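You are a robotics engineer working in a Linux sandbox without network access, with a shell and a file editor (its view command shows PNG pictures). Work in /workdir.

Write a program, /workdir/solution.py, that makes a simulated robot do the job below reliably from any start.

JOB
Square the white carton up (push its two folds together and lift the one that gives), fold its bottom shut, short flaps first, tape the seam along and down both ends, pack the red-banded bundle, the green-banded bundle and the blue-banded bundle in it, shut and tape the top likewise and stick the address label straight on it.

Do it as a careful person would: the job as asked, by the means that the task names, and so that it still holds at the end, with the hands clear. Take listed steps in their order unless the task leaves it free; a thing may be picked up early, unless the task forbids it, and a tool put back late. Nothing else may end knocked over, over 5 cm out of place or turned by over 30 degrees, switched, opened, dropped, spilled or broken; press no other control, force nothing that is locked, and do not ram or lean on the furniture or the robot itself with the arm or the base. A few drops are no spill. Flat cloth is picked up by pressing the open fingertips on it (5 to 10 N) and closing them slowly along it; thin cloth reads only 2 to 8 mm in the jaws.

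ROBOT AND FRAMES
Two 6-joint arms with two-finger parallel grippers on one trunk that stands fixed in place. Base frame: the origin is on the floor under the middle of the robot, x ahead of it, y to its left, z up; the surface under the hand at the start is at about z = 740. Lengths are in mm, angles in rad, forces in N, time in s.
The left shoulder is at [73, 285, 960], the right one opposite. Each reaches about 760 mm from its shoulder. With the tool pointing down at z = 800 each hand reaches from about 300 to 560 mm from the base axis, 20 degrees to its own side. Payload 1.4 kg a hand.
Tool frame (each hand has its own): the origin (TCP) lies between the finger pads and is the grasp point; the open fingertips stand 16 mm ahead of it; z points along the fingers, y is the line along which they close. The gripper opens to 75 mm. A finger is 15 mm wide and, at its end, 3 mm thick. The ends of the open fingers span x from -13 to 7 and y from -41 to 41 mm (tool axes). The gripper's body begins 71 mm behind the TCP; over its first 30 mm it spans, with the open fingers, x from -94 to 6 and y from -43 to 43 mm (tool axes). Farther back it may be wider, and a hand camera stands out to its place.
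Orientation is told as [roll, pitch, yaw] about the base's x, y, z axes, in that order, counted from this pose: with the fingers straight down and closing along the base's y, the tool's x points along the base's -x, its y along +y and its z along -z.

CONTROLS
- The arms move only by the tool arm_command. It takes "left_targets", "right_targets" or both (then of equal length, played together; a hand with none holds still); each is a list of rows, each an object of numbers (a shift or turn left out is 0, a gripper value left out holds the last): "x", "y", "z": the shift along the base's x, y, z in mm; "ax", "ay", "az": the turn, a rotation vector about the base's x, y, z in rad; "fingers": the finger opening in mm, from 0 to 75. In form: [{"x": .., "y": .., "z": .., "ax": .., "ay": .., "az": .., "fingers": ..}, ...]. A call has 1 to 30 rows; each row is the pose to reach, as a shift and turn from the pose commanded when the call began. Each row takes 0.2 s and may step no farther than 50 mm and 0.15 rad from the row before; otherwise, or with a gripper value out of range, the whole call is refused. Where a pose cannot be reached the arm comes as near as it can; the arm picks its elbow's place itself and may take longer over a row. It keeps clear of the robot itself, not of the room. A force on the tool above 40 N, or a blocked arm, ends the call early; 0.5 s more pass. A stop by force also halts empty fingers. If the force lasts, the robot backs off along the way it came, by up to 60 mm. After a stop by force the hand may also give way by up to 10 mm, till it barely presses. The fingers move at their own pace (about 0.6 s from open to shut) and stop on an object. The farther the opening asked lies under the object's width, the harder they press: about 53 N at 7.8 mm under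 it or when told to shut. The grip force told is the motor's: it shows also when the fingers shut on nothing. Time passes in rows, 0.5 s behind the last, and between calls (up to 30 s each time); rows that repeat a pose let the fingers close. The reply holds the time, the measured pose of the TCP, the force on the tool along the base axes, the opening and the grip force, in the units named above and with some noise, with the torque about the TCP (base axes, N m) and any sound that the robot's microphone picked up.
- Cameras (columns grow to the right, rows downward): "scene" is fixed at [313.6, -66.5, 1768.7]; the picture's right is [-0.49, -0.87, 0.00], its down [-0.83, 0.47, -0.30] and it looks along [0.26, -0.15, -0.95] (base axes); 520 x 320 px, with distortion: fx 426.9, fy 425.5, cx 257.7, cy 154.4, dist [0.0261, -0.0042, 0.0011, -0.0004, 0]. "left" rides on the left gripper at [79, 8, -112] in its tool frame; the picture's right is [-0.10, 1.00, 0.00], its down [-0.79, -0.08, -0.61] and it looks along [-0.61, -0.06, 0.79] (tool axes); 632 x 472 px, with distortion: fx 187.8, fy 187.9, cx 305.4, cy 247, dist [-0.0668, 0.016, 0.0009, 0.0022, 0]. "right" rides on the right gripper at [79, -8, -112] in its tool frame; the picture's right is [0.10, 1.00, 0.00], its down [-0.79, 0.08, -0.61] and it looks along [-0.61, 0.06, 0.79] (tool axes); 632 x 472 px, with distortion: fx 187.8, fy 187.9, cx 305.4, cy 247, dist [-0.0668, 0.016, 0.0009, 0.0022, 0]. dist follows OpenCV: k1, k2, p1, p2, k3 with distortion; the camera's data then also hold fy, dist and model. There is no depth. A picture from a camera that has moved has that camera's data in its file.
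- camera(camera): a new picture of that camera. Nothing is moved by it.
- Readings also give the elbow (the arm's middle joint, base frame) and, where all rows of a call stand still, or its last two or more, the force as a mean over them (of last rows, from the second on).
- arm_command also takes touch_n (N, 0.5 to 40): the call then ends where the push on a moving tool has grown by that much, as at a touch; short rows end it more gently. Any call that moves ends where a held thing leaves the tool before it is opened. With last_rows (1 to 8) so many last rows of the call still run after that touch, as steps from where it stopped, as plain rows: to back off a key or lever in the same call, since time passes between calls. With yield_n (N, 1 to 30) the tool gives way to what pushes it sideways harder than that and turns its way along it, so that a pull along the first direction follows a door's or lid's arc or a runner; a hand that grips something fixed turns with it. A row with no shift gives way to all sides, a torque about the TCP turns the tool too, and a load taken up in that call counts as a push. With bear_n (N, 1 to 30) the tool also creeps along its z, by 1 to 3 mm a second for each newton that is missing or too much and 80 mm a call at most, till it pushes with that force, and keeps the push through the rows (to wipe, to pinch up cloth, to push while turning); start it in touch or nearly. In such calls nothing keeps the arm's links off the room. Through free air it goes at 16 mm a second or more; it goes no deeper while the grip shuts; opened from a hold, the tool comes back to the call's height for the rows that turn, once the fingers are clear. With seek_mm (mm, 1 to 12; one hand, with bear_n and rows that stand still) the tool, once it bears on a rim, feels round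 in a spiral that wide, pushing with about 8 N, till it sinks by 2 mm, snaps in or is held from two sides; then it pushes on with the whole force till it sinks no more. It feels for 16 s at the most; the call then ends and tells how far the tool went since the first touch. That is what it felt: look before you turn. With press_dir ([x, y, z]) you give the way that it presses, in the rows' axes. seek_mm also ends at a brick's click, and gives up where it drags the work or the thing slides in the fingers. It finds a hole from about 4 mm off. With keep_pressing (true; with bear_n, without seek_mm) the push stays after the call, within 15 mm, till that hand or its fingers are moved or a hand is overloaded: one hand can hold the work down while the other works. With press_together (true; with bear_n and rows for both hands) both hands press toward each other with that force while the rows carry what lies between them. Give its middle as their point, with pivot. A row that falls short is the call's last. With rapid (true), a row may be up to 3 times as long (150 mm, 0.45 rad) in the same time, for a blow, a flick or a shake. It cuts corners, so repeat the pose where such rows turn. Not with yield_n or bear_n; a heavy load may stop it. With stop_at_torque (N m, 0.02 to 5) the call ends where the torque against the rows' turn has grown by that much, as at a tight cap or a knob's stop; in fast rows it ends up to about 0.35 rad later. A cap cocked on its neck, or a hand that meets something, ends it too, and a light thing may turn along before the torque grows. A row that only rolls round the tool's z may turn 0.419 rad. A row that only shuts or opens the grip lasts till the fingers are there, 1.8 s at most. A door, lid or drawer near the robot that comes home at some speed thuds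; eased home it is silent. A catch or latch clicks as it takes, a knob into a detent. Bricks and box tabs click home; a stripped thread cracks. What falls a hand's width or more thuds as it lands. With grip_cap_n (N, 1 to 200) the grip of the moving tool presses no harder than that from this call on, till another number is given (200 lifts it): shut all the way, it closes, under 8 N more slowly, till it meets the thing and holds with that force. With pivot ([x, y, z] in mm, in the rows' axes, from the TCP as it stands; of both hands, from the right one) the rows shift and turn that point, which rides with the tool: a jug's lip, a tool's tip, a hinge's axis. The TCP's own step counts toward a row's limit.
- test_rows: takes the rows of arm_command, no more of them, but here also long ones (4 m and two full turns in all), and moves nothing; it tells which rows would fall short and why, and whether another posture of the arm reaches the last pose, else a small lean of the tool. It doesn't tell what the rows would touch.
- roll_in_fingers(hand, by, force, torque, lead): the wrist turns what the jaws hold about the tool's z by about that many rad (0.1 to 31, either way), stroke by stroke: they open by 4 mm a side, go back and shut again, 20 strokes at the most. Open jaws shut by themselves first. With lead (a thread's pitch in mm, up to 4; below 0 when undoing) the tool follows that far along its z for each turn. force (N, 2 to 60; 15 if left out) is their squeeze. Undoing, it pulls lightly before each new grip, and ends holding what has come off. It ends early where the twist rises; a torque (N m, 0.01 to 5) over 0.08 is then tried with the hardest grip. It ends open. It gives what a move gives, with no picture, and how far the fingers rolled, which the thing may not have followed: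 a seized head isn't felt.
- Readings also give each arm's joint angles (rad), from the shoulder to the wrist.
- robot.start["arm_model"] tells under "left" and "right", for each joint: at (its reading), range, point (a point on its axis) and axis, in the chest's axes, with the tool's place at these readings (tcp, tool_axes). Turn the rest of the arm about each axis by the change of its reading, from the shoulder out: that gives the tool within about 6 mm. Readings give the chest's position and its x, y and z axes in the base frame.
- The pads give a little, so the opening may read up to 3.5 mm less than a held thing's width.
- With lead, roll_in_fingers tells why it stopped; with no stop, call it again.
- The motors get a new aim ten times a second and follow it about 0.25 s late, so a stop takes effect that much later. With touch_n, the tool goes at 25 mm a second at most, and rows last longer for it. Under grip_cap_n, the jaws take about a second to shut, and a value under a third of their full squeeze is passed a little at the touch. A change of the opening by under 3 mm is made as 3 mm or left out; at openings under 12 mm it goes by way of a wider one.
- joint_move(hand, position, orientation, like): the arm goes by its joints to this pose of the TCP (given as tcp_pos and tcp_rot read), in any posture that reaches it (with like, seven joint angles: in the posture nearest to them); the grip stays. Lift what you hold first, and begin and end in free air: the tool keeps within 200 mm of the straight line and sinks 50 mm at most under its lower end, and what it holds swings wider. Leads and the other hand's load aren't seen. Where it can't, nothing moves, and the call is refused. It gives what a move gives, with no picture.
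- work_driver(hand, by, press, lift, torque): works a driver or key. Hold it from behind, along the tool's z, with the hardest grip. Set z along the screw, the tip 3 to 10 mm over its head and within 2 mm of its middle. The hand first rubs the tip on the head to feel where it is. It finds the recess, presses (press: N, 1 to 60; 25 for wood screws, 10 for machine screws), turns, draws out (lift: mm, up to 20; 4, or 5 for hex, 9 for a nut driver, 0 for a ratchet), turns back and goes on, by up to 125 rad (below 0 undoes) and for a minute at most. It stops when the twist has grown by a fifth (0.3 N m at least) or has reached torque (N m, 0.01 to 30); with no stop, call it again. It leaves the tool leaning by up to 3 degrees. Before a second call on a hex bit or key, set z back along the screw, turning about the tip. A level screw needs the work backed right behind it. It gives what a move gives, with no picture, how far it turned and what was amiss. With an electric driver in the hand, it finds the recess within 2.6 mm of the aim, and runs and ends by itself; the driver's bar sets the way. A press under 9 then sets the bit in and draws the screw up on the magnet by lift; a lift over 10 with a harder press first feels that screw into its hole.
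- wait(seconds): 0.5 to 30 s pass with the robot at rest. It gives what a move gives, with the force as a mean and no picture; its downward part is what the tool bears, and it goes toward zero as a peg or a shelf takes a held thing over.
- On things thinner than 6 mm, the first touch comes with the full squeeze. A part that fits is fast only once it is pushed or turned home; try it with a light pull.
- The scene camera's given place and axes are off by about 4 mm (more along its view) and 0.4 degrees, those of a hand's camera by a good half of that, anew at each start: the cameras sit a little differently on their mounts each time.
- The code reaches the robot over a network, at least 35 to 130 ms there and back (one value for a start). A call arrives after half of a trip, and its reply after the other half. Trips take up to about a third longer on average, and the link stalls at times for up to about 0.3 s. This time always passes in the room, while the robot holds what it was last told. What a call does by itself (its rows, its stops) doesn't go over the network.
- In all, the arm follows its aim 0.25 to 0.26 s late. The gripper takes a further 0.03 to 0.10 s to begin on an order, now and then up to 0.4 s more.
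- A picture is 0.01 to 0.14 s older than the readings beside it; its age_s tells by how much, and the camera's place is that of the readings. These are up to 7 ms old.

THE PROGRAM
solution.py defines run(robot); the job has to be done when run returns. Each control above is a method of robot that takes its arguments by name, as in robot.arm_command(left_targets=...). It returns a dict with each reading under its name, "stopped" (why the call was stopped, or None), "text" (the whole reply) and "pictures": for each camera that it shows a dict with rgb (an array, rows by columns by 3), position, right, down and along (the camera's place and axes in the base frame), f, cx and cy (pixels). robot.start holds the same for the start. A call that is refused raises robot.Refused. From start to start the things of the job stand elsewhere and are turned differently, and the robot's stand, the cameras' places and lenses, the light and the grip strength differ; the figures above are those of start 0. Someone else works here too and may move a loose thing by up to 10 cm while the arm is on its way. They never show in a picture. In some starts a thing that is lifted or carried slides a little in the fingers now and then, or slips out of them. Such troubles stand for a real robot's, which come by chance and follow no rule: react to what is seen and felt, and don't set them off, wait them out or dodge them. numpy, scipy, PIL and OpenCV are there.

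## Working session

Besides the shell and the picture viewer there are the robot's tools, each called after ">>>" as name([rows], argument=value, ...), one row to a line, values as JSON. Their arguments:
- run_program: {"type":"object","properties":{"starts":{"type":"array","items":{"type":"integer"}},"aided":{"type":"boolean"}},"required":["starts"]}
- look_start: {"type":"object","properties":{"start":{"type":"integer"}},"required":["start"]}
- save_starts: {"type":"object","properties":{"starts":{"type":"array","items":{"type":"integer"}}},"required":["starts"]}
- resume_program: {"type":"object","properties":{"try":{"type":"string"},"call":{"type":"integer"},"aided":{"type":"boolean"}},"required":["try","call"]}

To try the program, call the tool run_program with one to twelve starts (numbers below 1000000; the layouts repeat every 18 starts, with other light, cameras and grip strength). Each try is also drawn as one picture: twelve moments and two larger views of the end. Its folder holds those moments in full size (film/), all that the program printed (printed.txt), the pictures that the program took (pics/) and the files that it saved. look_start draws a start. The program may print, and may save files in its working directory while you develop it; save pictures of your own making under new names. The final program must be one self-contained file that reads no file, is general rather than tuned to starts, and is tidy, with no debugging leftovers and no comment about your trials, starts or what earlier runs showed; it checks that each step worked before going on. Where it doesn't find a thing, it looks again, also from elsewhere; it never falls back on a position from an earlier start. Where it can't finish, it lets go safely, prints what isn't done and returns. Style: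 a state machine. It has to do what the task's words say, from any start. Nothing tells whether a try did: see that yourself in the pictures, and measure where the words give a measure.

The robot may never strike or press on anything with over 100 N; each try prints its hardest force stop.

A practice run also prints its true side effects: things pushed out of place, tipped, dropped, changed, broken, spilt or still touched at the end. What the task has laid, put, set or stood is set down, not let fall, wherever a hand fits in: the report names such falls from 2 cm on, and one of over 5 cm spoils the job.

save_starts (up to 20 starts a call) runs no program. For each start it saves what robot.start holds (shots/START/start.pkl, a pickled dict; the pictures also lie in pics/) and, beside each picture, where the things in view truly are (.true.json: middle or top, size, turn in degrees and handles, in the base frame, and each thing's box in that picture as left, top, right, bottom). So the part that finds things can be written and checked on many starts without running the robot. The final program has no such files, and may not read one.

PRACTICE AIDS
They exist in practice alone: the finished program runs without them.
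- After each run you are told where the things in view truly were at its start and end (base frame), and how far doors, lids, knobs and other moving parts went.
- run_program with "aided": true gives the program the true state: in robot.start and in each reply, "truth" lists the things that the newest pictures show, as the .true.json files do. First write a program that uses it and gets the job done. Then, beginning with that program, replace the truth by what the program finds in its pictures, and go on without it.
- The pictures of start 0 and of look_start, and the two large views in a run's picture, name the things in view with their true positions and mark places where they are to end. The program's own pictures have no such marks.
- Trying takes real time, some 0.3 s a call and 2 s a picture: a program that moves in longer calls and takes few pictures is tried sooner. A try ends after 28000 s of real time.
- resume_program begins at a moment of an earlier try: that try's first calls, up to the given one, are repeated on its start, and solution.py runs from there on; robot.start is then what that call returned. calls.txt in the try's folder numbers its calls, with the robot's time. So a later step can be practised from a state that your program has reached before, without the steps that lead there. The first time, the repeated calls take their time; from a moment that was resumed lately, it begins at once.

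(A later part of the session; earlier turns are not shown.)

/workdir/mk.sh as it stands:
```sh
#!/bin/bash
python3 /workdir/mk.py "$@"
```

```bash
cd /workdir; wc -l src/*.py | tail -80 | awk '{printf "%s %s; ", $1, $2}'; echo; cat go.sh; cat src/a_core.py
```

```text
267 src/a_core.py; 261 src/b_body.py; 168 src/c_see.py; 47 src/d_carton.py; 141 src/dbg.py; 11 src/e10.py; 34 src/e11.py; 34 src/e12.py; 23 src/e13.py; 17 src/e14.py; 24 src/e15.py; 13 src/e16.py; 19 src/e17.py; 16 src/e18.py; 28 src/e19.py; 29 src/e20.py; 24 src/e21.py; 19 src/e22.py; 23 src/e23.py; 30 src/e24.py; 22 src/e25.py; 20 src/e26.py; 30 src/e27.py; 4 src/e28.py; 8 src/e29.py; 13 src/e30.py; 11 src/e31.py; 14 src/e32.py; 9 src/e33.py; 15 src/e34.py; 11 src/e35.py; 13 src/e36.py; 10 src/e37.py; 12 src/e38.py; 6 src/e39.py; 16 src/e40.py; 10 src/e41.py; 11 src/e42.py; 13 src/e43.py; 10 src/e44.py; 13 src/e45.py; 12 src/e46.py; 19 src/e47.py; 12 src/e48.py; 8 src/e49.py; 6 src/e50.py; 23 src/e51.py; 20 src/e52.py; 7 src/e53.py; 23 src/e54.py; 12 src/e55.py; 7 src/e56.py; 8 src/e57.py; 34 src/e7.py; 21 src/e8.py; 27 src/e9.py; 18 src/off.py; 40 src/x_flip.py; 70 src/x_fold.py; 64 src/x_gun.py; 42 src/x_iron.py; 43 src/x_lib.py; 109 src/x_pack.py; 49 src/x_pinch.py; 2173 total; 
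#!/bin/bash
# go.sh eN.py RUN CALL : build and dry-run
cd /workdir; ./mk.sh $1 $2 $3 && timeout 550 python3 dry.py $2 $3 2>&1 | cut -c1-180 | grep -v '^ *$' | tail -${4:-12}
import math

import cv2
import numpy as np
from scipy.ndimage import map_coordinates
from scipy.spatial.transform import Rotation

X, Y, Z = np.eye(3)
TABLE = 740.0
DEG = math.pi / 180


class Failed(Exception):
    """A step could not be done."""


# ---------------------------------------------------------------- geometry

def norm(v):
    return np.linalg.norm(v, axis=-1)


def unit(v):
    v = np.asarray(v, float)
    return v / norm(v)[..., None]


def turn(v):
    """Rotation matrix of a rotation vector (or of an array of them)."""
    return Rotation.from_rotvec(np.asarray(v, float)).as_matrix()


def turn_of(R):
    return Rotation.from_matrix(R).as_rotvec()


def about(axis, angle):
    """Rotation matrices about one unit axis."""
    K = np.array([[0, -axis[2], axis[1]], [axis[2], 0, -axis[0]], [-axis[1], axis[0], 0]], float)
    angle = np.asarray(angle, float)[..., None, None]
    return np.eye(3) + np.sin(angle) * K + (1 - np.cos(angle)) * (K @ K)


def wrap(angle):
    return (angle + math.pi) % (2 * math.pi) - math.pi


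def axes(z, x=None, y=None):
    """Rotation matrix with this z axis and, as nearly as can be, this x or y axis."""
    z = unit(z)
    if x is None:
        x = np.cross(y, z)
    x = unit(x - z * np.dot(x, z))
    return np.column_stack([x, np.cross(z, x), z])


class Pose:
    """A rigid placement; p and R may carry leading array dimensions."""

    def __init__(self, p=(0, 0, 0), R=np.eye(3)):
        self.p, self.R = np.array(p, float), np.array(R, float)

    def __matmul__(self, other):
        return Pose(self.p + (self.R @ other.p[..., None])[..., 0], self.R @ other.R)

    def __add__(self, shift):
        return Pose(self.p + shift, self.R)

    def __getitem__(self, index):
        return Pose(self.p[index], self.R[index])

    def inverse(self):
        back = np.swapaxes(self.R, -1, -2)
        return Pose(-(back @ self.p[..., None])[..., 0], back)

    def at(self, points):
        """Points of this frame in the outer frame."""
        points = np.asarray(points, float)
        if points.ndim == 1:
            return self.R @ points + self.p
        return points @ np.swapaxes(self.R, -1, -2) + self.p[..., None, :]

    def local(self, points):
        return (np.asarray(points, float) - self.p) @ self.R

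    def nudged(self, change):
        """Shifted by change[:3] and turned by change[3:] (degrees), both in its own axes."""
        return self @ Pose(change[:3], turn(np.asarray(change[3:6]) * DEG))

    def toward(self, other, part):
        return Pose(self.p + part * (other.p - self.p), turn(part * turn_of(other.R @ self.R.T)) @ self.R)

    def gap(self, other):
        return norm(other.p - self.p), norm(turn_of(other.R @ self.R.T))


def flat_pose(x, y, yaw, z=TABLE):
    return Pose([x, y, z], about(Z, yaw))


def yaw_of(pose):
    return math.atan2(pose.R[1, 0], pose.R[0, 0])


class Block:
    """An oriented box that the arms keep clear of."""

    def __init__(self, pose, size):
        self.pose, self.half = pose, np.asarray(size, float) / 2

    def distance(self, points):
        d = np.abs(self.pose.local(points)) - self.half
        return norm(np.maximum(d, 0)) + np.minimum(d.max(-1), 0)


def block(pose, low, high):
    low, high = np.array(low, float), np.array(high, float)
    return Block(pose @ Pose((low + high) / 2), high - low)


def solve(residual, x, prior, scale, rounds=5):
    """Robust least squares. prior holds the spread allowed to each unknown around its first value."""
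    x = np.array(x, float)
    first, prior = x.copy(), np.asarray(prior, float)
    for k in range(rounds):
        r = residual(x)
        if k % 3 == 0:
            J = np.array([(residual(x + 0.01 * e) - r) / 0.01 for e in np.eye(len(x))]).T
        width = scale * max(1.0, 2.0 ** (rounds - 3 - k))
        weight = 1 / (width ** 2 + r ** 2)
        H = J.T @ (J * weight[:, None]) + np.diag(prior ** -2.0)
        x -= np.linalg.solve(H, J.T @ (weight * r) + (x - first) / prior ** 2)
    return x, np.sqrt(np.diag(np.linalg.inv(H)))


# ---------------------------------------------------------------- arm model

LOW = np.array([-2.583, -1.536, 0.035, -1.536, 0.035, -2.059])
HIGH = np.array([3.019, 2.059, 3.054, 1.536, 3.107, 2.059])
STIFFNESS = np.array([80, 80, 80, 10, 10, 10.0])               # N m per rad, of the joint servos
FLEX = np.array([0.08, 0.08, 0.03, 0.35, 0.35, 0.35]) * DEG    # rad per N m, unseen by the encoders
PLAY = np.array([0, 0, 0, 0.13, 0.13, 0]) * DEG
UPPER_ARM, FOREARM, ELBOW_BEND = 264.0, math.hypot(245, 60), math.atan2(60, 245)
WRIST_TO_TOOL = np.array([44.0, 0, 166.3])
TIP = np.array([0, 0, 16.0])
READ_UPRIGHT = np.diag([-1.0, 1.0, -1.0])


def hand_balls(opening):
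    """The gripper and its camera as balls (x, y, z, radius) in the tool frame."""
    balls = []
    for side in (1, -1):
        for z, xs, r in ((14, (-6, 4), 2), (5, (-13, -4, 4), 3), (-7, (-22, -9, 3), 4.5), (-21, (-32, -15, 1), 7),
                         (-37, (-46, -24, -2), 10), (-58, (-80, -55, -30, -5), 14)):
            balls += [(x, side * (opening / 2 + r), z, r) for x in xs]
        balls += [(x, side * 26, -86, 19) for x in (-77, -44, -11)]
    balls += [(x, 0, -86, 19) for x in (-77, -11)] + [(-44, 0, z, 35) for z in (-120, -155, -190)]
    balls += [(10, 0, -125, 14), (40, 0, -125, 14), (82, -9, -120, 24), (82, 9, -120, 24)]
    return np.array(balls, float)


class Arm:
    """One arm: its kinematics, what was last read from it, and how far these readings are off."""

    def __init__(self, name):
        self.name, self.side = name, 1 if name == 'left' else -1
        self.base = np.array([60.0, 300.0 * self.side, 960.0])
        self.tool_axes = np.array([[1.0, 0, 0], [0, 0, -self.side], [0, self.side, 0]])
        self.errors = np.zeros(15)      # joint zeros (deg), base shift (mm), camera mount (mm, deg)
        self.load = np.zeros((0, 4))    # what the hand holds, as balls in the tool frame
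        self.weight = (0.0, TIP)        # its weight, and where in the tool frame that acts
        self.fingers = 75.0
        self.trim = np.zeros(6)
        self.q = self.read = self.sent = self.aim = self.force = self.opening = self.squeeze = None

    def chain(self, q):
        """Tool pose, joint places and joint axes for joint angles (or an array of them)."""
        q = np.asarray(q, float)
        R0 = about(Z, -self.side * q[..., 0])
        R1, R2, R3 = (R0 @ about(Y, q[..., 1:k].sum(-1)) for k in (2, 3, 4))
        R4 = R3 @ about(-self.side * X, q[..., 4])
        R = R4 @ about(Y, q[..., 5]) @ self.tool_axes
        shoulder = self.base + 20 * R0[..., 0]
        elbow = shoulder + UPPER_ARM * R1[..., 2]
        wrist = elbow + R2 @ np.array([-60.0, 0, 245])
        cross = wrist + 74 * R3[..., 2]
        places = np.stack([shoulder - 20 * R0[..., 0], shoulder, elbow, wrist, cross, cross], -2)
        ways = np.stack([-self.side * R0[..., 2], R0[..., 1], R0[..., 1], R0[..., 1],
                         -self.side * R3[..., 0], R4[..., 1]], -2)
        return Pose(cross + R @ WRIST_TO_TOOL, R), places, ways

    def tool(self, q):
        return self.chain(q)[0]

    @staticmethod
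    def outreach(q):
        """How far the wrist's crossing lies in front of the arm's first axis; 0 for an elbow near straight."""
        upper, fore = q[..., 1], q[..., 1] + q[..., 2] - ELBOW_BEND
        out = 20 + UPPER_ARM * np.sin(upper) + FOREARM * np.sin(fore) + 74 * np.sin(q[..., 1:4].sum(-1))
        return out * (fore - upper > 0.2)

    def joints(self, pose):
        """Joint angles for a tool pose (or an array of them), and their least room to a limit."""
        d = pose.p - pose.R @ WRIST_TO_TOOL - self.base
        heading = np.arctan2(d[..., 1], d[..., 0])
        R = about(Z, -heading) @ pose.R
        q4 = np.arccos(np.clip(-self.side * R[..., 1, 2], -1, 1))
        pitch = np.arctan2(R[..., 0, 2], R[..., 2, 2])
        roll = about(-self.side * X, -q4) @ about(Y, -pitch) @ R @ self.tool_axes.T
        out = np.hypot(d[..., 0], d[..., 1]) - 20 - 74 * np.sin(pitch)
        up = d[..., 2] - 74 * np.cos(pitch)
        c = (out ** 2 + up ** 2 - UPPER_ARM ** 2 - FOREARM ** 2) / (2 * UPPER_ARM * FOREARM)
        bend = np.arccos(np.clip(c, -1, 1))
        q1 = np.arctan2(out, up) - np.arctan2(FOREARM * np.sin(bend), UPPER_ARM + FOREARM * np.cos(bend))
        q2 = bend + ELBOW_BEND
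        q = np.stack([-self.side * heading, q1, q2, wrap(pitch - q1 - q2), q4,
                      np.arctan2(roll[..., 0, 2], roll[..., 0, 0])], -1)
        room = np.minimum(np.minimum(q - LOW, HIGH - q).min(-1), bend - 0.25 - 3 * np.maximum(c - 1, 0))
        return q, room

    def torques(self, q, force, point, moment=(0, 0, 0)):
        """Joint torques (N m) that a force at a point of the tool and a moment (N mm) give."""
        tool, places, ways = self.chain(q)
        return (ways * (np.cross(tool.at(point) - places, force) + moment)).sum(-1) / 1000

    def sag(self, q, outside=0.0):
        """How far the links bend beyond the encoders, under their weight and outside torques."""
        tool, places, ways = self.chain(q)
        masses = ((1.24, (places[1] + places[2]) / 2), (0.85, (places[2] + places[3]) / 2),
                  (0.46, 0.3 * places[3] + 0.7 * places[4]), (0.35, tool.at([-44, 0, -160])),
                  (0.6, tool.at([-35, 0, -90])))
        torque = np.zeros(6) + outside
        for k, (mass, centre) in enumerate(masses):
            torque[:k + 2] += (ways * np.cross(centre - places, -9.81e-3 * mass * Z)).sum(-1)[:k + 2]
        return FLEX * torque + PLAY * np.tanh(torque / 0.05)

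    def order(self, q, torque=0.0):
        """The joint command that holds the arm at q, carries its load and exerts these torques."""
        torque = torque + self.torques(q, self.weight[0] * Z, self.weight[1])
        return q - self.sag(q, -torque) + torque / STIFFNESS + self.trim

    def bent(self):
        """The joints as read, with the bending that the present load gives."""
        strain = self.q - self.joints(self.sent)[0]
        strain -= np.clip(strain, -0.7 * DEG, 0.7 * DEG)
        return self.q + self.sag(self.q, strain * STIFFNESS)

    def true_pose(self, bent=None, errors=None):
        bent = self.bent() if bent is None else bent
        errors = self.errors if errors is None else errors
        return self.tool(bent + errors[:6] * DEG) + errors[6:9]

    def reach(self, pose):
        """The readings at which the tool truly stands at this pose, and their room to the limits."""
        q, room = self.joints(pose + -self.errors[6:9])
        q = q - self.errors[:6] * DEG
        return q, np.minimum(room, np.minimum(q - LOW, HIGH - q).min(-1))

    def balls(self, q, opening=None, load=None):
        """Centres and radii of balls that fill the arm and its load, for readings q."""
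        tool, places, _ = self.chain(np.asarray(q) + self.errors[:6] * DEG)
        hand = np.vstack([hand_balls(self.fingers if opening is None else opening),
                          self.load if load is None else load])
        links = [places[..., a, :] * (1 - t) + places[..., a + 1, :] * t
                 for a, t in ((1, 0.45), (1, 0.7), (1, 1), (2, 0.25), (2, 0.5), (2, 0.75), (2, 1), (3, 0.6))]
        centres = np.concatenate([np.stack(links, -2), tool.at(hand[:, :3])], -2) + self.errors[6:9]
        return centres, np.r_[42, 42, 52, 48, 44, 40, 42, 40, hand[:, 3]]
```

```bash
cd /workdir; cat src/b_body.py
```

```text
# ---------------------------------------------------------------- moving

SHELF = block(Pose(), (-130, -390, 835), (145, 390, 900))
MAST = block(Pose(), (-125, -45, 900), (-35, 45, 1800))
ROW_MM, ROW_RAD = 46.0, 0.135
NEAR_TIP = np.clip(20 + 0.3 * hand_balls(0)[:, 2], 0, None)     # room that the fingers need not keep at work


def all_turns(directions=200, rolls=12):
    """Orientations spread evenly over all that there are."""
    k = np.arange(directions) + 0.5
    up, around = 1 - 2 * k / directions, k * math.pi * (3 - math.sqrt(5))
    ring = np.sqrt(1 - up ** 2)
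    frames = np.array([axes(z, x=X) for z in np.column_stack([ring * np.cos(around), ring * np.sin(around), up])])
    return (frames[:, None] @ about(Z, np.arange(rolls) * 2 * math.pi / rolls)).reshape(-1, 3, 3)


TURNS = all_turns()


def padded(radii):
    """The radii of an arm's balls with the room that the robot keeps between its arms' links."""
    return radii + np.where(radii >= 35, 24, np.where(radii >= 19, 14, 4))


class Step:
    """Where the tool is to be, the force that it is to exert at a point of it, and the opening."""

    def __init__(self, pose, push=None, fingers=None, point=TIP, moment=(0, 0, 0)):
        self.pose, self.push, self.fingers, self.point, self.moment = pose, push, fingers, point, moment


class Body:
    """Both arms, moved in terms of where the tools truly are."""

    def __init__(self, robot):
        self.robot = robot
        self.left, self.right = Arm('left'), Arm('right')
        self.arms = (self.left, self.right)
        self.things = {'shelf': SHELF, 'mast': MAST}
        self.random = np.random.default_rng(1)
        self.note(robot.start)
        for arm in self.arms:
            arm.fingers = min(arm.opening, 75.0)
            self.rebase(arm)

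    def other(self, arm):
        return self.right if arm is self.left else self.left

    def note(self, reply):
        for arm in self.arms:
            if arm.name + '_tcp_pos' in reply:
                R = Rotation.from_euler('xyz', reply[arm.name + '_tcp_rot']).as_matrix() @ READ_UPRIGHT
                arm.read = Pose(reply[arm.name + '_tcp_pos'], R)
                arm.q = arm.joints(arm.read)[0]
                arm.force = np.array(reply[arm.name + '_contact_force'], float)
                arm.opening, arm.squeeze = reply[arm.name + '_opening'], reply[arm.name + '_grasp_force']
        return reply

    def rebase(self, arm):
        """Takes the pose as read for the commanded one, as the robot does after a stop."""
        arm.sent, arm.trim = arm.read, np.zeros(6)
        arm.aim = Step(arm.true_pose())

    def command(self, arm, step):
        """The joint command that brings about a step."""
        q, room = arm.reach(step.pose)
        if room < -0.03:
            raise Failed(f'the {arm.name} arm cannot reach {np.round(step.pose.p)}')
        return arm.order(q, 0.0 if step.push is None else arm.torques(q, step.push, step.point, step.moment))

    def play(self, paths, **options):
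        """Sends rows of (joint command, opening), 30 to a call. Gives the reason of a stop, or None."""
        count = max(len(path) for path in paths.values())
        for first in range(0, count, 30):
            targets, last = {}, {}
            for arm, path in paths.items():
                rows = []
                for k in range(first, min(count, first + 30)):
                    q, fingers = path[min(k, len(path) - 1)]
                    last[arm] = pose = arm.tool(np.clip(q, LOW, HIGH))
                    values = np.r_[pose.p - arm.sent.p, turn_of(pose.R @ arm.sent.R.T)]
                    rows.append(dict(zip(('x', 'y', 'z', 'ax', 'ay', 'az'), map(float, values))))
                    if fingers is not None:
                        rows[-1]['fingers'] = arm.fingers = float(fingers)
                targets[arm.name + '_targets'] = rows
            reply = self.note(self.robot.arm_command(**targets, **options))
            stopped = reply['stopped'] or next((key for key in reply if 'out of reach' in key), None)
            for arm in paths:
                arm.sent = last[arm]
                if stopped:
                    self.rebase(arm)
            if stopped:
                return stopped
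        return None

    def follow(self, steps, speed=120.0, **options):
        """Takes one or both tools along straight lines through their steps, in time with each other."""
        paths = {arm: [] for arm in steps}
        before = {arm: (arm.aim.pose, arm.joints(arm.sent)[0]) for arm in steps}
        for k in range(max(map(len, steps.values()))):
            legs, count = {}, 1
            for arm, own in steps.items():
                step = own[min(k, len(own) - 1)]
                (start, q0), q1 = before[arm], self.command(arm, step)
                legs[arm] = (start, step, q0 - arm.reach(start)[0], q1 - arm.reach(step.pose)[0])
                for mm, rad in (start.gap(step.pose), arm.tool(q0).gap(arm.tool(q1))):
                    count = max(count, math.ceil(max(mm, 200 * rad) / min(0.2 * speed, 40)),
                                math.ceil(rad / 0.12))
                before[arm] = (step.pose, q1)
            for arm, (start, step, extra0, extra1) in legs.items():
                for part in np.arange(1, count + 1) / count:
                    q = arm.reach(start.toward(step.pose, part))[0]
                    paths[arm].append((q + extra0 + part * (extra1 - extra0), step.fingers))
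        for arm, own in steps.items():
            arm.aim = own[-1]
        return self.play(paths, **options)

    def move(self, arm, pose, fingers=None, push=None, point=TIP, speed=120.0, **options):
        return self.follow({arm: [Step(pose, push, fingers, point)]}, speed, **options)

    def shift(self, arm, by, **options):
        return self.move(arm, arm.aim.pose + by, **options)

    def grip(self, arm, fingers, **options):
        """Opens or shuts the fingers where they are, and gives the opening reached."""
        self.play({arm: [(arm.joints(arm.sent)[0], fingers)] * 2}, **options)
        return arm.opening

    def settle(self, arm, within=0.8, tries=3):
        """Works off what joint friction leaves between the aim and the tool, in free air."""
        for _ in range(tries):
            now = arm.true_pose()
            if norm(now.at(TIP) - arm.aim.pose.at(TIP)) < within:
                break
            arm.trim = np.clip(arm.trim + arm.reach(arm.aim.pose)[0] - arm.reach(now)[0], -0.04, 0.04)
            self.follow({arm: [arm.aim]})

    # ------------------------------------------------------------ finding a way

    def clearance(self, arm, q, opening=None, load=None, ignore=(), other_q=None, touching=False):
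        """The least distance of the arm at readings q from the table, the things and the other arm."""
        centres, radii = arm.balls(q, opening, load)
        if touching:
            radii[8:8 + len(NEAR_TIP)] -= NEAR_TIP
        least = (centres[..., 2] - radii).min(-1) - TABLE
        for name, thing in self.things.items():
            if not name.startswith(tuple(ignore)):
                part, extra = (slice(3, None), 12) if thing is SHELF else (slice(None), 0)
                least = np.minimum(least, (thing.distance(centres[..., part, :]) - radii[part]).min(-1) - extra)
        if 'arm' not in ignore:
            other = self.other(arm)
            places = [other.q, other.joints(other.sent)[0]] if other_q is None else other_q
            spots, sizes = other.balls(np.reshape(places, (-1, 6)))
            spots, sizes = spots.reshape(-1, 3), np.tile(padded(sizes), len(spots))
            d = (centres ** 2).sum(-1)[..., None] + (spots ** 2).sum(-1) - 2 * centres @ spots.T
            least = np.minimum(least, (np.sqrt(np.maximum(d, 0)) - sizes - padded(radii)[:, None]).min((-1, -2)))
        own = norm(centres[..., 8:, None, :] - centres[..., None, :5, :]) - radii[8:, None] - radii[:5]
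        return np.minimum(least, own.min((-1, -2)) + 20)

    def rate(self, arm, poses, **options):
        """Scores an array of poses by their room to the joint limits and to things; below 0 is unfit."""
        q, room = arm.reach(poses)
        score = np.minimum(room / 0.15, 1)
        fit = room > 0
        if fit.any():
            parts = np.array_split(q[fit], fit.sum() // 300 + 1)
            free = np.concatenate([self.clearance(arm, part, **options) for part in parts])
            score[fit] = np.minimum(score[fit], free / 20)
        return score

    def fitness(self, arm, spot, turns=TURNS, point=TIP, **options):
        """Scores the orientations in which a point of the tool could be at a spot."""
        return self.rate(arm, Pose(spot - turns @ point, turns), touching=True, **options)

    @staticmethod
    def sequence(scores, turns=TURNS, stiff=0.5):
        """The orientations, one for each array of scores, that score best and differ least."""
        fit = [np.flatnonzero(score > max(score.max() - 0.6, -0.5)) for score in scores]
        if not all(map(len, fit)):
            raise Failed('no posture fits')
        cost, came = (1 - scores[0][fit[0]]) ** 2, []
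        for score, before, now in zip(scores[1:], fit, fit[1:]):
            apart = (3 - turns[now].reshape(-1, 9) @ turns[before].reshape(-1, 9).T)    # about the angle squared
            total = cost + stiff * apart * (1 + 4 * apart)
            came.append(total.argmin(1))
            cost = total.min(1) + (1 - score[now]) ** 2
        path = [int(cost.argmin())]
        for back in came[::-1]:
            path.append(back[path[-1]])
        chosen = [among[k] for among, k in zip(fit, path[::-1])]
        return turns[chosen], min(score[k] for score, k in zip(scores, chosen))

    def way(self, arm, goal, margin, ignore):
        """Corners of a free path in joint space from the arm's aim to the goal."""
        start = arm.reach(arm.aim.pose)[0]
        ends = np.array([start, goal])
        at_ends = np.minimum(self.clearance(arm, ends, ignore=ignore) - 1, margin)
        lever = np.array([550, 550, 420, 260, 190, 120])
        least_out = min(arm.outreach(ends).min() - 20, 110)

        def free(a, b):
            q = np.linspace(a, b, int(np.abs(b - a) @ lever / 14) + 2)
            away = norm((q[:, None] - ends) * lever)
            need = np.minimum(margin, (at_ends + 0.12 * away).min(-1))
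            return (arm.outreach(q) >= least_out).all() and all(
                (self.clearance(arm, q[k::4], ignore=ignore) >= need[k::4]).all() for k in range(min(4, len(q))))

        if free(start, goal):
            return [start, goal]
        trees = [[(start, None)], [(goal, None)]]
        for k in range(1500):
            spread = 0.25 + k / 500
            target = np.clip(start + self.random.random() * (goal - start) + self.random.normal(0, spread, 6),
                             LOW + 0.05, HIGH - 0.05)
            target[0] = np.clip(target[0], ends[:, 0].min() - 0.5, ends[:, 0].max() + 0.5)
            joined = []
            for tree in (trees if k % 2 else trees[::-1]):
                near = int(norm((np.array([node[0] for node in tree]) - target) * lever).argmin())
                if not joined:
                    target = tree[near][0] + (target - tree[near][0]) * min(
                        1.0, 160 / norm((target - tree[near][0]) * lever))
                if not free(tree[near][0], target):
                    break
                tree.append((target, near))
                joined.append(tree)
            if len(joined) == 2:
                halves = []
                for tree in trees:
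                    index, half = len(tree) - 1, []
                    while index is not None:
                        half.append(tree[index][0])
                        index = tree[index][1]
                    halves.append(half)
                path = halves[0][::-1] + halves[1][1:]
                for _ in range(40):
                    i, j = sorted(self.random.integers(0, len(path) - 1, 2))
                    a, b = (path[n] + self.random.random() * (path[n + 1] - path[n]) for n in (i, j))
                    if i < j and free(a, b):
                        path[i + 1:j + 1] = [a, b]
                return path
        raise Failed(f'no free way for the {arm.name} arm')

    def travel(self, arm, pose, fingers=None, margin=18.0, ignore=(), pace=1.0):
        """Goes to a pose through free air, around whatever is known to be in the way."""
        goal, room = arm.reach(pose)
        if room < -0.01:
            raise Failed(f'the {arm.name} arm cannot reach {np.round(pose.p)}')
        corners = self.way(arm, goal, margin, ignore)
        dense = np.vstack([np.linspace(a, b, int(np.abs(b - a).max() / 0.004) + 2)
                           for a, b in zip(corners, corners[1:])])
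        tools = arm.tool(dense)
        angles = norm(turn_of(tools.R[1:] @ np.swapaxes(tools.R[:-1], -1, -2)))
        rows = np.r_[0, np.cumsum(np.maximum(norm(np.diff(tools.p, axis=0)) / ROW_MM, angles / ROW_RAD))] / pace
        marks = np.linspace(0, rows[-1], math.ceil(rows[-1]) + 1)
        marks = np.r_[marks[min(1, len(marks) - 1)] / 2, marks[1:-1], max(rows[-1] - 0.2, 0), rows[-1]]
        arm.trim, arm.aim = np.zeros(6), Step(pose)
        path = [dense[min(np.searchsorted(rows, mark), len(dense) - 1)] for mark in np.sort(marks)]
        return self.play({arm: [(arm.order(q), fingers) for q in path]})
```

```bash
cd /workdir; cat src/x_pack.py; cat src/e57.py
```

```text
BUNDLE = np.array([98.0, 55.0, 34.0])
BUNDLE_BALLS = np.array([(x, y, z, 9) for x in (-40, -13, 13, 40) for y in (-18.5, 18.5) for z in (9, 25)], float)
COLOURS = ('red', 'green', 'blue')
def bundle_grips():
    """Tool poses in a bundle's frame, with the jaws across it."""
    turns = about(Y, np.arange(-45, 46, 7.5) * DEG) @ READ_UPRIGHT
    turns = np.concatenate([turns, about(Z, math.pi) @ turns])
    return stack([Pose([s, 0, 23], R) for R in turns for s in (0, -20, 20)])
GRIPS = bundle_grips()
def true_bundle(c):
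    t = TRUTH[f'{c}-banded bundle']; return flat_pose(*t['centre'][:2], t['yaw'] * DEG, t['centre'][2] - 17)
def pick_scores(b, arm, name, B, ignore=()):
    P = B @ GRIPS; ignore = ('arm', name) + ignore
    r = np.minimum(b.rate(arm, P, opening=68, touching=True, ignore=ignore), b.rate(arm, P + 45 * Z, opening=68, touching=True, ignore=ignore))
    return r - np.abs(GRIPS.p[:, 0]) / 200
def packing_path(K, g, place, layer):
    """Tool poses that take a bundle, held with this grip, down into the carton; and the room that they leave."""
    slots, side = np.arange(-56, 57, 7.0), (1, -1, -1)[place]
    stages = [(h, 0, 0) for h in (190, 150, 110, 75)] + ([(42, 14, 6), (8, 35, 17)] if layer == 0 else [(55, 8, 0), (38, 20, 5)])
    P = stack([stack([Pose([s, side * y, h - 44.5], about(X, side * roll * DEG)) @ g for s in slots]) for h, y, roll in stages])
    balls = np.vstack([hand_balls(62), np.c_[g.local(BUNDLE_BALLS[:, :3]), BUNDLE_BALLS[:, 3]]]); c = P.at(balls[:, :3])
    room = np.min([(t.distance(c) - balls[:, 3]).min(-1) for n, t in K.at(Pose()).blocks().items() if not n.endswith('-1')], 0)
    chosen, worst = ridge(np.minimum(room, 20) / 20 - np.abs(slots) / 1000); return P[np.arange(len(stages)), chosen], 20 * worst
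FOOT = np.array([(x, y, 17) for x in (-49, -16, 16, 49) for y in (-27.5, 27.5)] + [(-49, 0, 17), (49, 0, 17)])
def put_bundle(b, c, B): b.things['bundle ' + c] = block(B, (-49, -27.5, 0), (49, 27.5, 34))
def floor_room(b, T, points, ignore):
    least = T.local(points)[..., :2].min(-1) + 10
    for n, t in b.things.items():
        if not n.startswith(ignore): least = np.minimum(least, t.distance(points))
    return least.min(-1)
def pack_plans(b, K, place):
    """For each grip: the score of the right arm's way into the carton, and that way."""
    plans = []
    for k in range(len(GRIPS.p)):
        P, room = packing_path(K, GRIPS[k], place, place // 2); P = K.pose @ P
        plans.append((min(0.4 + room / 8, b.rate(b.right, P, opening=60, ignore=('arm', 'carton')).min()), P))
    half = len(plans) // 2
    return [max(plans[k], plans[k - half], key=lambda p: p[0]) for k in range(len(plans))]
def grasp(b, arm, c, B, g):
    P = B @ g; b.travel(arm, P + 55 * Z, 70); b.settle(arm); snap(b, arm, 'pre' + c); b.move(arm, P, speed=60); b.settle(arm, 2); o = b.grip(arm, 0); b.things.pop('bundle ' + c)
    arm.load = np.c_[g.local(BUNDLE_BALLS[:, :3]), BUNDLE_BALLS[:, 3]]; b.shift(arm, 45 * Z, speed=80); print('grasp', c, o, arm.opening, TRUTH[c + '-banded bundle']['centre'], np.round((arm.true_pose() @ g.inverse()).at(17 * Z)))
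def release(b, arm, opening):
    b.follow({arm: [Step(arm.aim.pose + -2 * Z, -1.5 * Z)]}, 30); b.grip(arm, opening); arm.load = np.zeros((0, 4))
def spots_on(b, T, ignore):
    P = stack([flat_pose(x, y, a * DEG) for x in range(250, 701, 25) for y in range(-450, 251, 25) for a in range(-90, 90, 30)])
    room = floor_room(b, T, P.at(FOOT), ignore); return P[room > 15], room[room > 15]
def packable(b, P, scores):
    ok = np.flatnonzero(scores > 0.2); room = b.right.reach(P[:, None] @ GRIPS[ok])[1]
    return np.minimum(np.clip(room / 0.25, -3, 1), scores[ok] + 0.3).max(1)
def slide_grips(spots, height, opening):
    """Tool poses with both fingertips on a level top, or with the shut tips, lying on their side, for the reach."""
    turns = (about(Z, np.arange(0, 360, 15) * DEG)[:, None] @ np.concatenate([about(Y, np.array([0, -15, -30, -42]) * DEG) @ READ_UPRIGHT, about(Y, -62 * DEG) @ about(Z, np.array([-80, 80]) * DEG) @ READ_UPRIGHT])).reshape(-1, 3, 3)
    G = stack([Pose([x, y, height] - R @ [6 * -np.sign(R[2, 0]) * (abs(R[2, 0]) > 0.1), 0, 16], R) for x, y in spots for R in turns])
    return G, np.where(np.abs(G.R[:, 2, 1]) < 0.1, opening, 0)
SLIDES = slide_grips([(0, 0), (-25, 0), (25, 0)], 34, 30)
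def slide(b, arm, path, g, opening, force):
    b.travel(arm, path[0] @ g + 25 * Z, opening); b.settle(arm); b.move(arm, path[0] @ g, push=-3 * Z, speed=40)
    pull = 0.3 * force * unit(path[-1].p - path[0].p + 1e-6)
    b.follow({arm: [Step(P @ g, -force * Z + pull * (0 < k)) for k, P in enumerate(path)] + [Step(path[-1] @ g), Step(path[-1] @ g + 40 * Z)]}, 60)
def move_bundle(b, T, c, B, P, value, check):
    """Brings a bundle to the free place of most worth that passes the check, carrying or sliding it."""
    name = 'bundle ' + c; P, value = P[value > 0], value[value > 0]; opts = []; kw = dict(touching=True, ignore=('arm', name))
    flip = np.abs(wrap(np.arctan2(P.R[:, 1, 0], P.R[:, 0, 0]) - yaw_of(B))) > math.pi / 2; P.R[flip] = P.R[flip] @ about(Z, math.pi)
    near = (norm(P.p - B.p) < 200) & (np.abs(P.p[:, 2] - B.p[2]) < 10) & (P.R[:, :, 0] @ B.R[:, 0] > 0.2)
    for i in np.flatnonzero(near): near[i] = (floor_room(b, T, stack([B.toward(P[i], u) for u in np.linspace(0.15, 1, 8)]).at(FOOT), (name,)) > np.linspace(-6, 6, 8)).all()
    for arm in b.arms:
        for carry, G, r0, allowed in ((True, GRIPS, pick_scores(b, arm, name, B), value > 0), (False, SLIDES[0], b.rate(arm, B @ SLIDES[0], opening=30, **kw) - 0.4 * (SLIDES[1] == 0), near)):
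            ok, among = np.flatnonzero(r0 > 0.1), np.flatnonzero(allowed)
            if not len(ok) or not len(among): continue
            r = np.minimum(np.minimum(arm.reach(P[among][:, None] @ G[ok])[1] / 0.2, 1), r0[ok])
            opts += [(value[i] + 0.5 * row.max() - 0.2 * (not carry), arm, carry, i, ok[np.argsort(-row)[:min(4, (row > 0.1).sum())]]) for i, row in zip(among, r) if row.max() > 0.1]
    if DRY: print(c, len(value), near.sum(), len(opts), value.max(initial=0))
    for score, arm, carry, i, ks in sorted(opts, key=lambda o: -o[0])[:400]:
        G = (GRIPS if carry else SLIDES[0])[ks]; r = b.rate(arm, P[i] @ G, opening=68 if carry else 30, **kw)
        if r.max() > 0.3 and check(P[i]): break
    else: return None
    g = G[r.argmax()]; print('move', c, arm.name, carry, round(score, 2), P.p[i], round(yaw_of(P[i]) / DEG)); rest(b, b.other(arm))
    if carry: grasp(b, arm, c, B, g); b.travel(arm, P[i] @ g + 30 * Z); b.settle(arm); b.move(arm, P[i] @ g, speed=50); release(b, arm, 70); b.shift(arm, 60 * Z)
    else: slide(b, arm, [B.toward(P[i], u) for u in np.linspace(0, 1, 5)], g, SLIDES[1][ks[r.argmax()]], 6); print(TRUTH[c + '-banded bundle'])
    put_bundle(b, c, P[i]); return P[i]
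def rest(b, arm):
    P = arm.tool([0.25 if arm is b.left else -0.55, -0.25, 1.45, 1.35, math.pi / 2, 0])
    if arm.aim.pose.gap(P)[0] > 5: b.travel(arm, P)
def shelve(b, T, K):
    scores = np.array([p[0] for p in pack_plans(b, K, 0)]); todo = list(COLOURS)
    S = stack([flat_pose(x, y, a * DEG, 900) for x in (45, 70) for y in range(-150, 151, 25) for a in range(-90, 90, 15)])
    while todo:
        for k in todo:
            if not DRY or k not in MEMO: MEMO[k] = true_bundle(k)
            put_bundle(b, k, MEMO[k])
        room = np.min([np.full(len(S.p), 60.0)] + [t.distance(S.at(FOOT)).min(-1) for n, t in b.things.items() if n.startswith('bundle')], 0)
        value = np.where(room > 32, packable(b, S, scores) + np.abs(S.p[:, 1]) / 400, -1)
        for k in todo:
            moved = move_bundle(b, T, k, MEMO[k], S, value, lambda P: np.minimum(pick_scores(b, b.right, 'bundle ' + k, P), scores).max() > 0.25)
            if moved: MEMO[k] = moved; todo.remove(k); break
        else:
            for k in todo:
                P, room = spots_on(b, T, ('bundle ' + k,)); near = norm(P.p - MEMO[k].p) < 200; P, room = P[near], room[near]
                value = np.max([np.clip(a.reach(P[:, None] @ GRIPS)[1] / 0.2, 0, 1).sum(1) for a in b.arms], 0) / 20 + np.minimum(room, 40) / 100 - 0.4
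                moved = move_bundle(b, T, k, MEMO[k], P, np.minimum(value, 1), lambda P: max(pick_scores(b, a, 'bundle ' + k, P).max() for a in b.arms) > 0.5)
                if moved: MEMO[k] = moved; break
            else: raise Failed('stuck')
def pack(b, T, K, c, place):
    R = b.right; plans = pack_plans(b, K, place); scores = np.array([p[0] for p in plans]); name = 'bundle ' + c
    B = MEMO[c] if DRY else true_bundle(c); r = np.minimum(pick_scores(b, R, name, B), scores)
    k = r.argmax(); path = plans[k][1]; print('pack', c, round(r[k], 2), k); rest(b, b.left); grasp(b, R, c, B, GRIPS[k])
    b.travel(R, path[0] + 10 * Z); b.settle(R); snap(b, R, 'over' + c)
    for n in range(1, 6): b.move(R, path[n], speed=60); show_box(b, n); brief(b, R)
    release(b, R, 62); snap(b, R, 'in' + c); b.follow({R: [Step(path[n]) for n in range(4, -1, -1)]}, 80); snap(b, R, 'out' + c); K = show_box(b); t = TRUTH[c + '-banded bundle']; print(K.pose.local(t['centre']), t['yaw'], t['tilt']); K.pose = level(K.pose); return K
def run(robot):
    b = Body(robot); restore(b); L, R = b.left, b.right; T = flat_pose(627, 207, math.atan2(-0.702, -0.712))
    for n in list(b.things):
        if 'banded' in n: del b.things[n]
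    K = show_box(b); K.pose = level(K.pose)
    shelve(b, T, K)
    for place, c in enumerate(COLOURS): K = pack(b, T, K, c, place)
    print(' ' * 2500)
```

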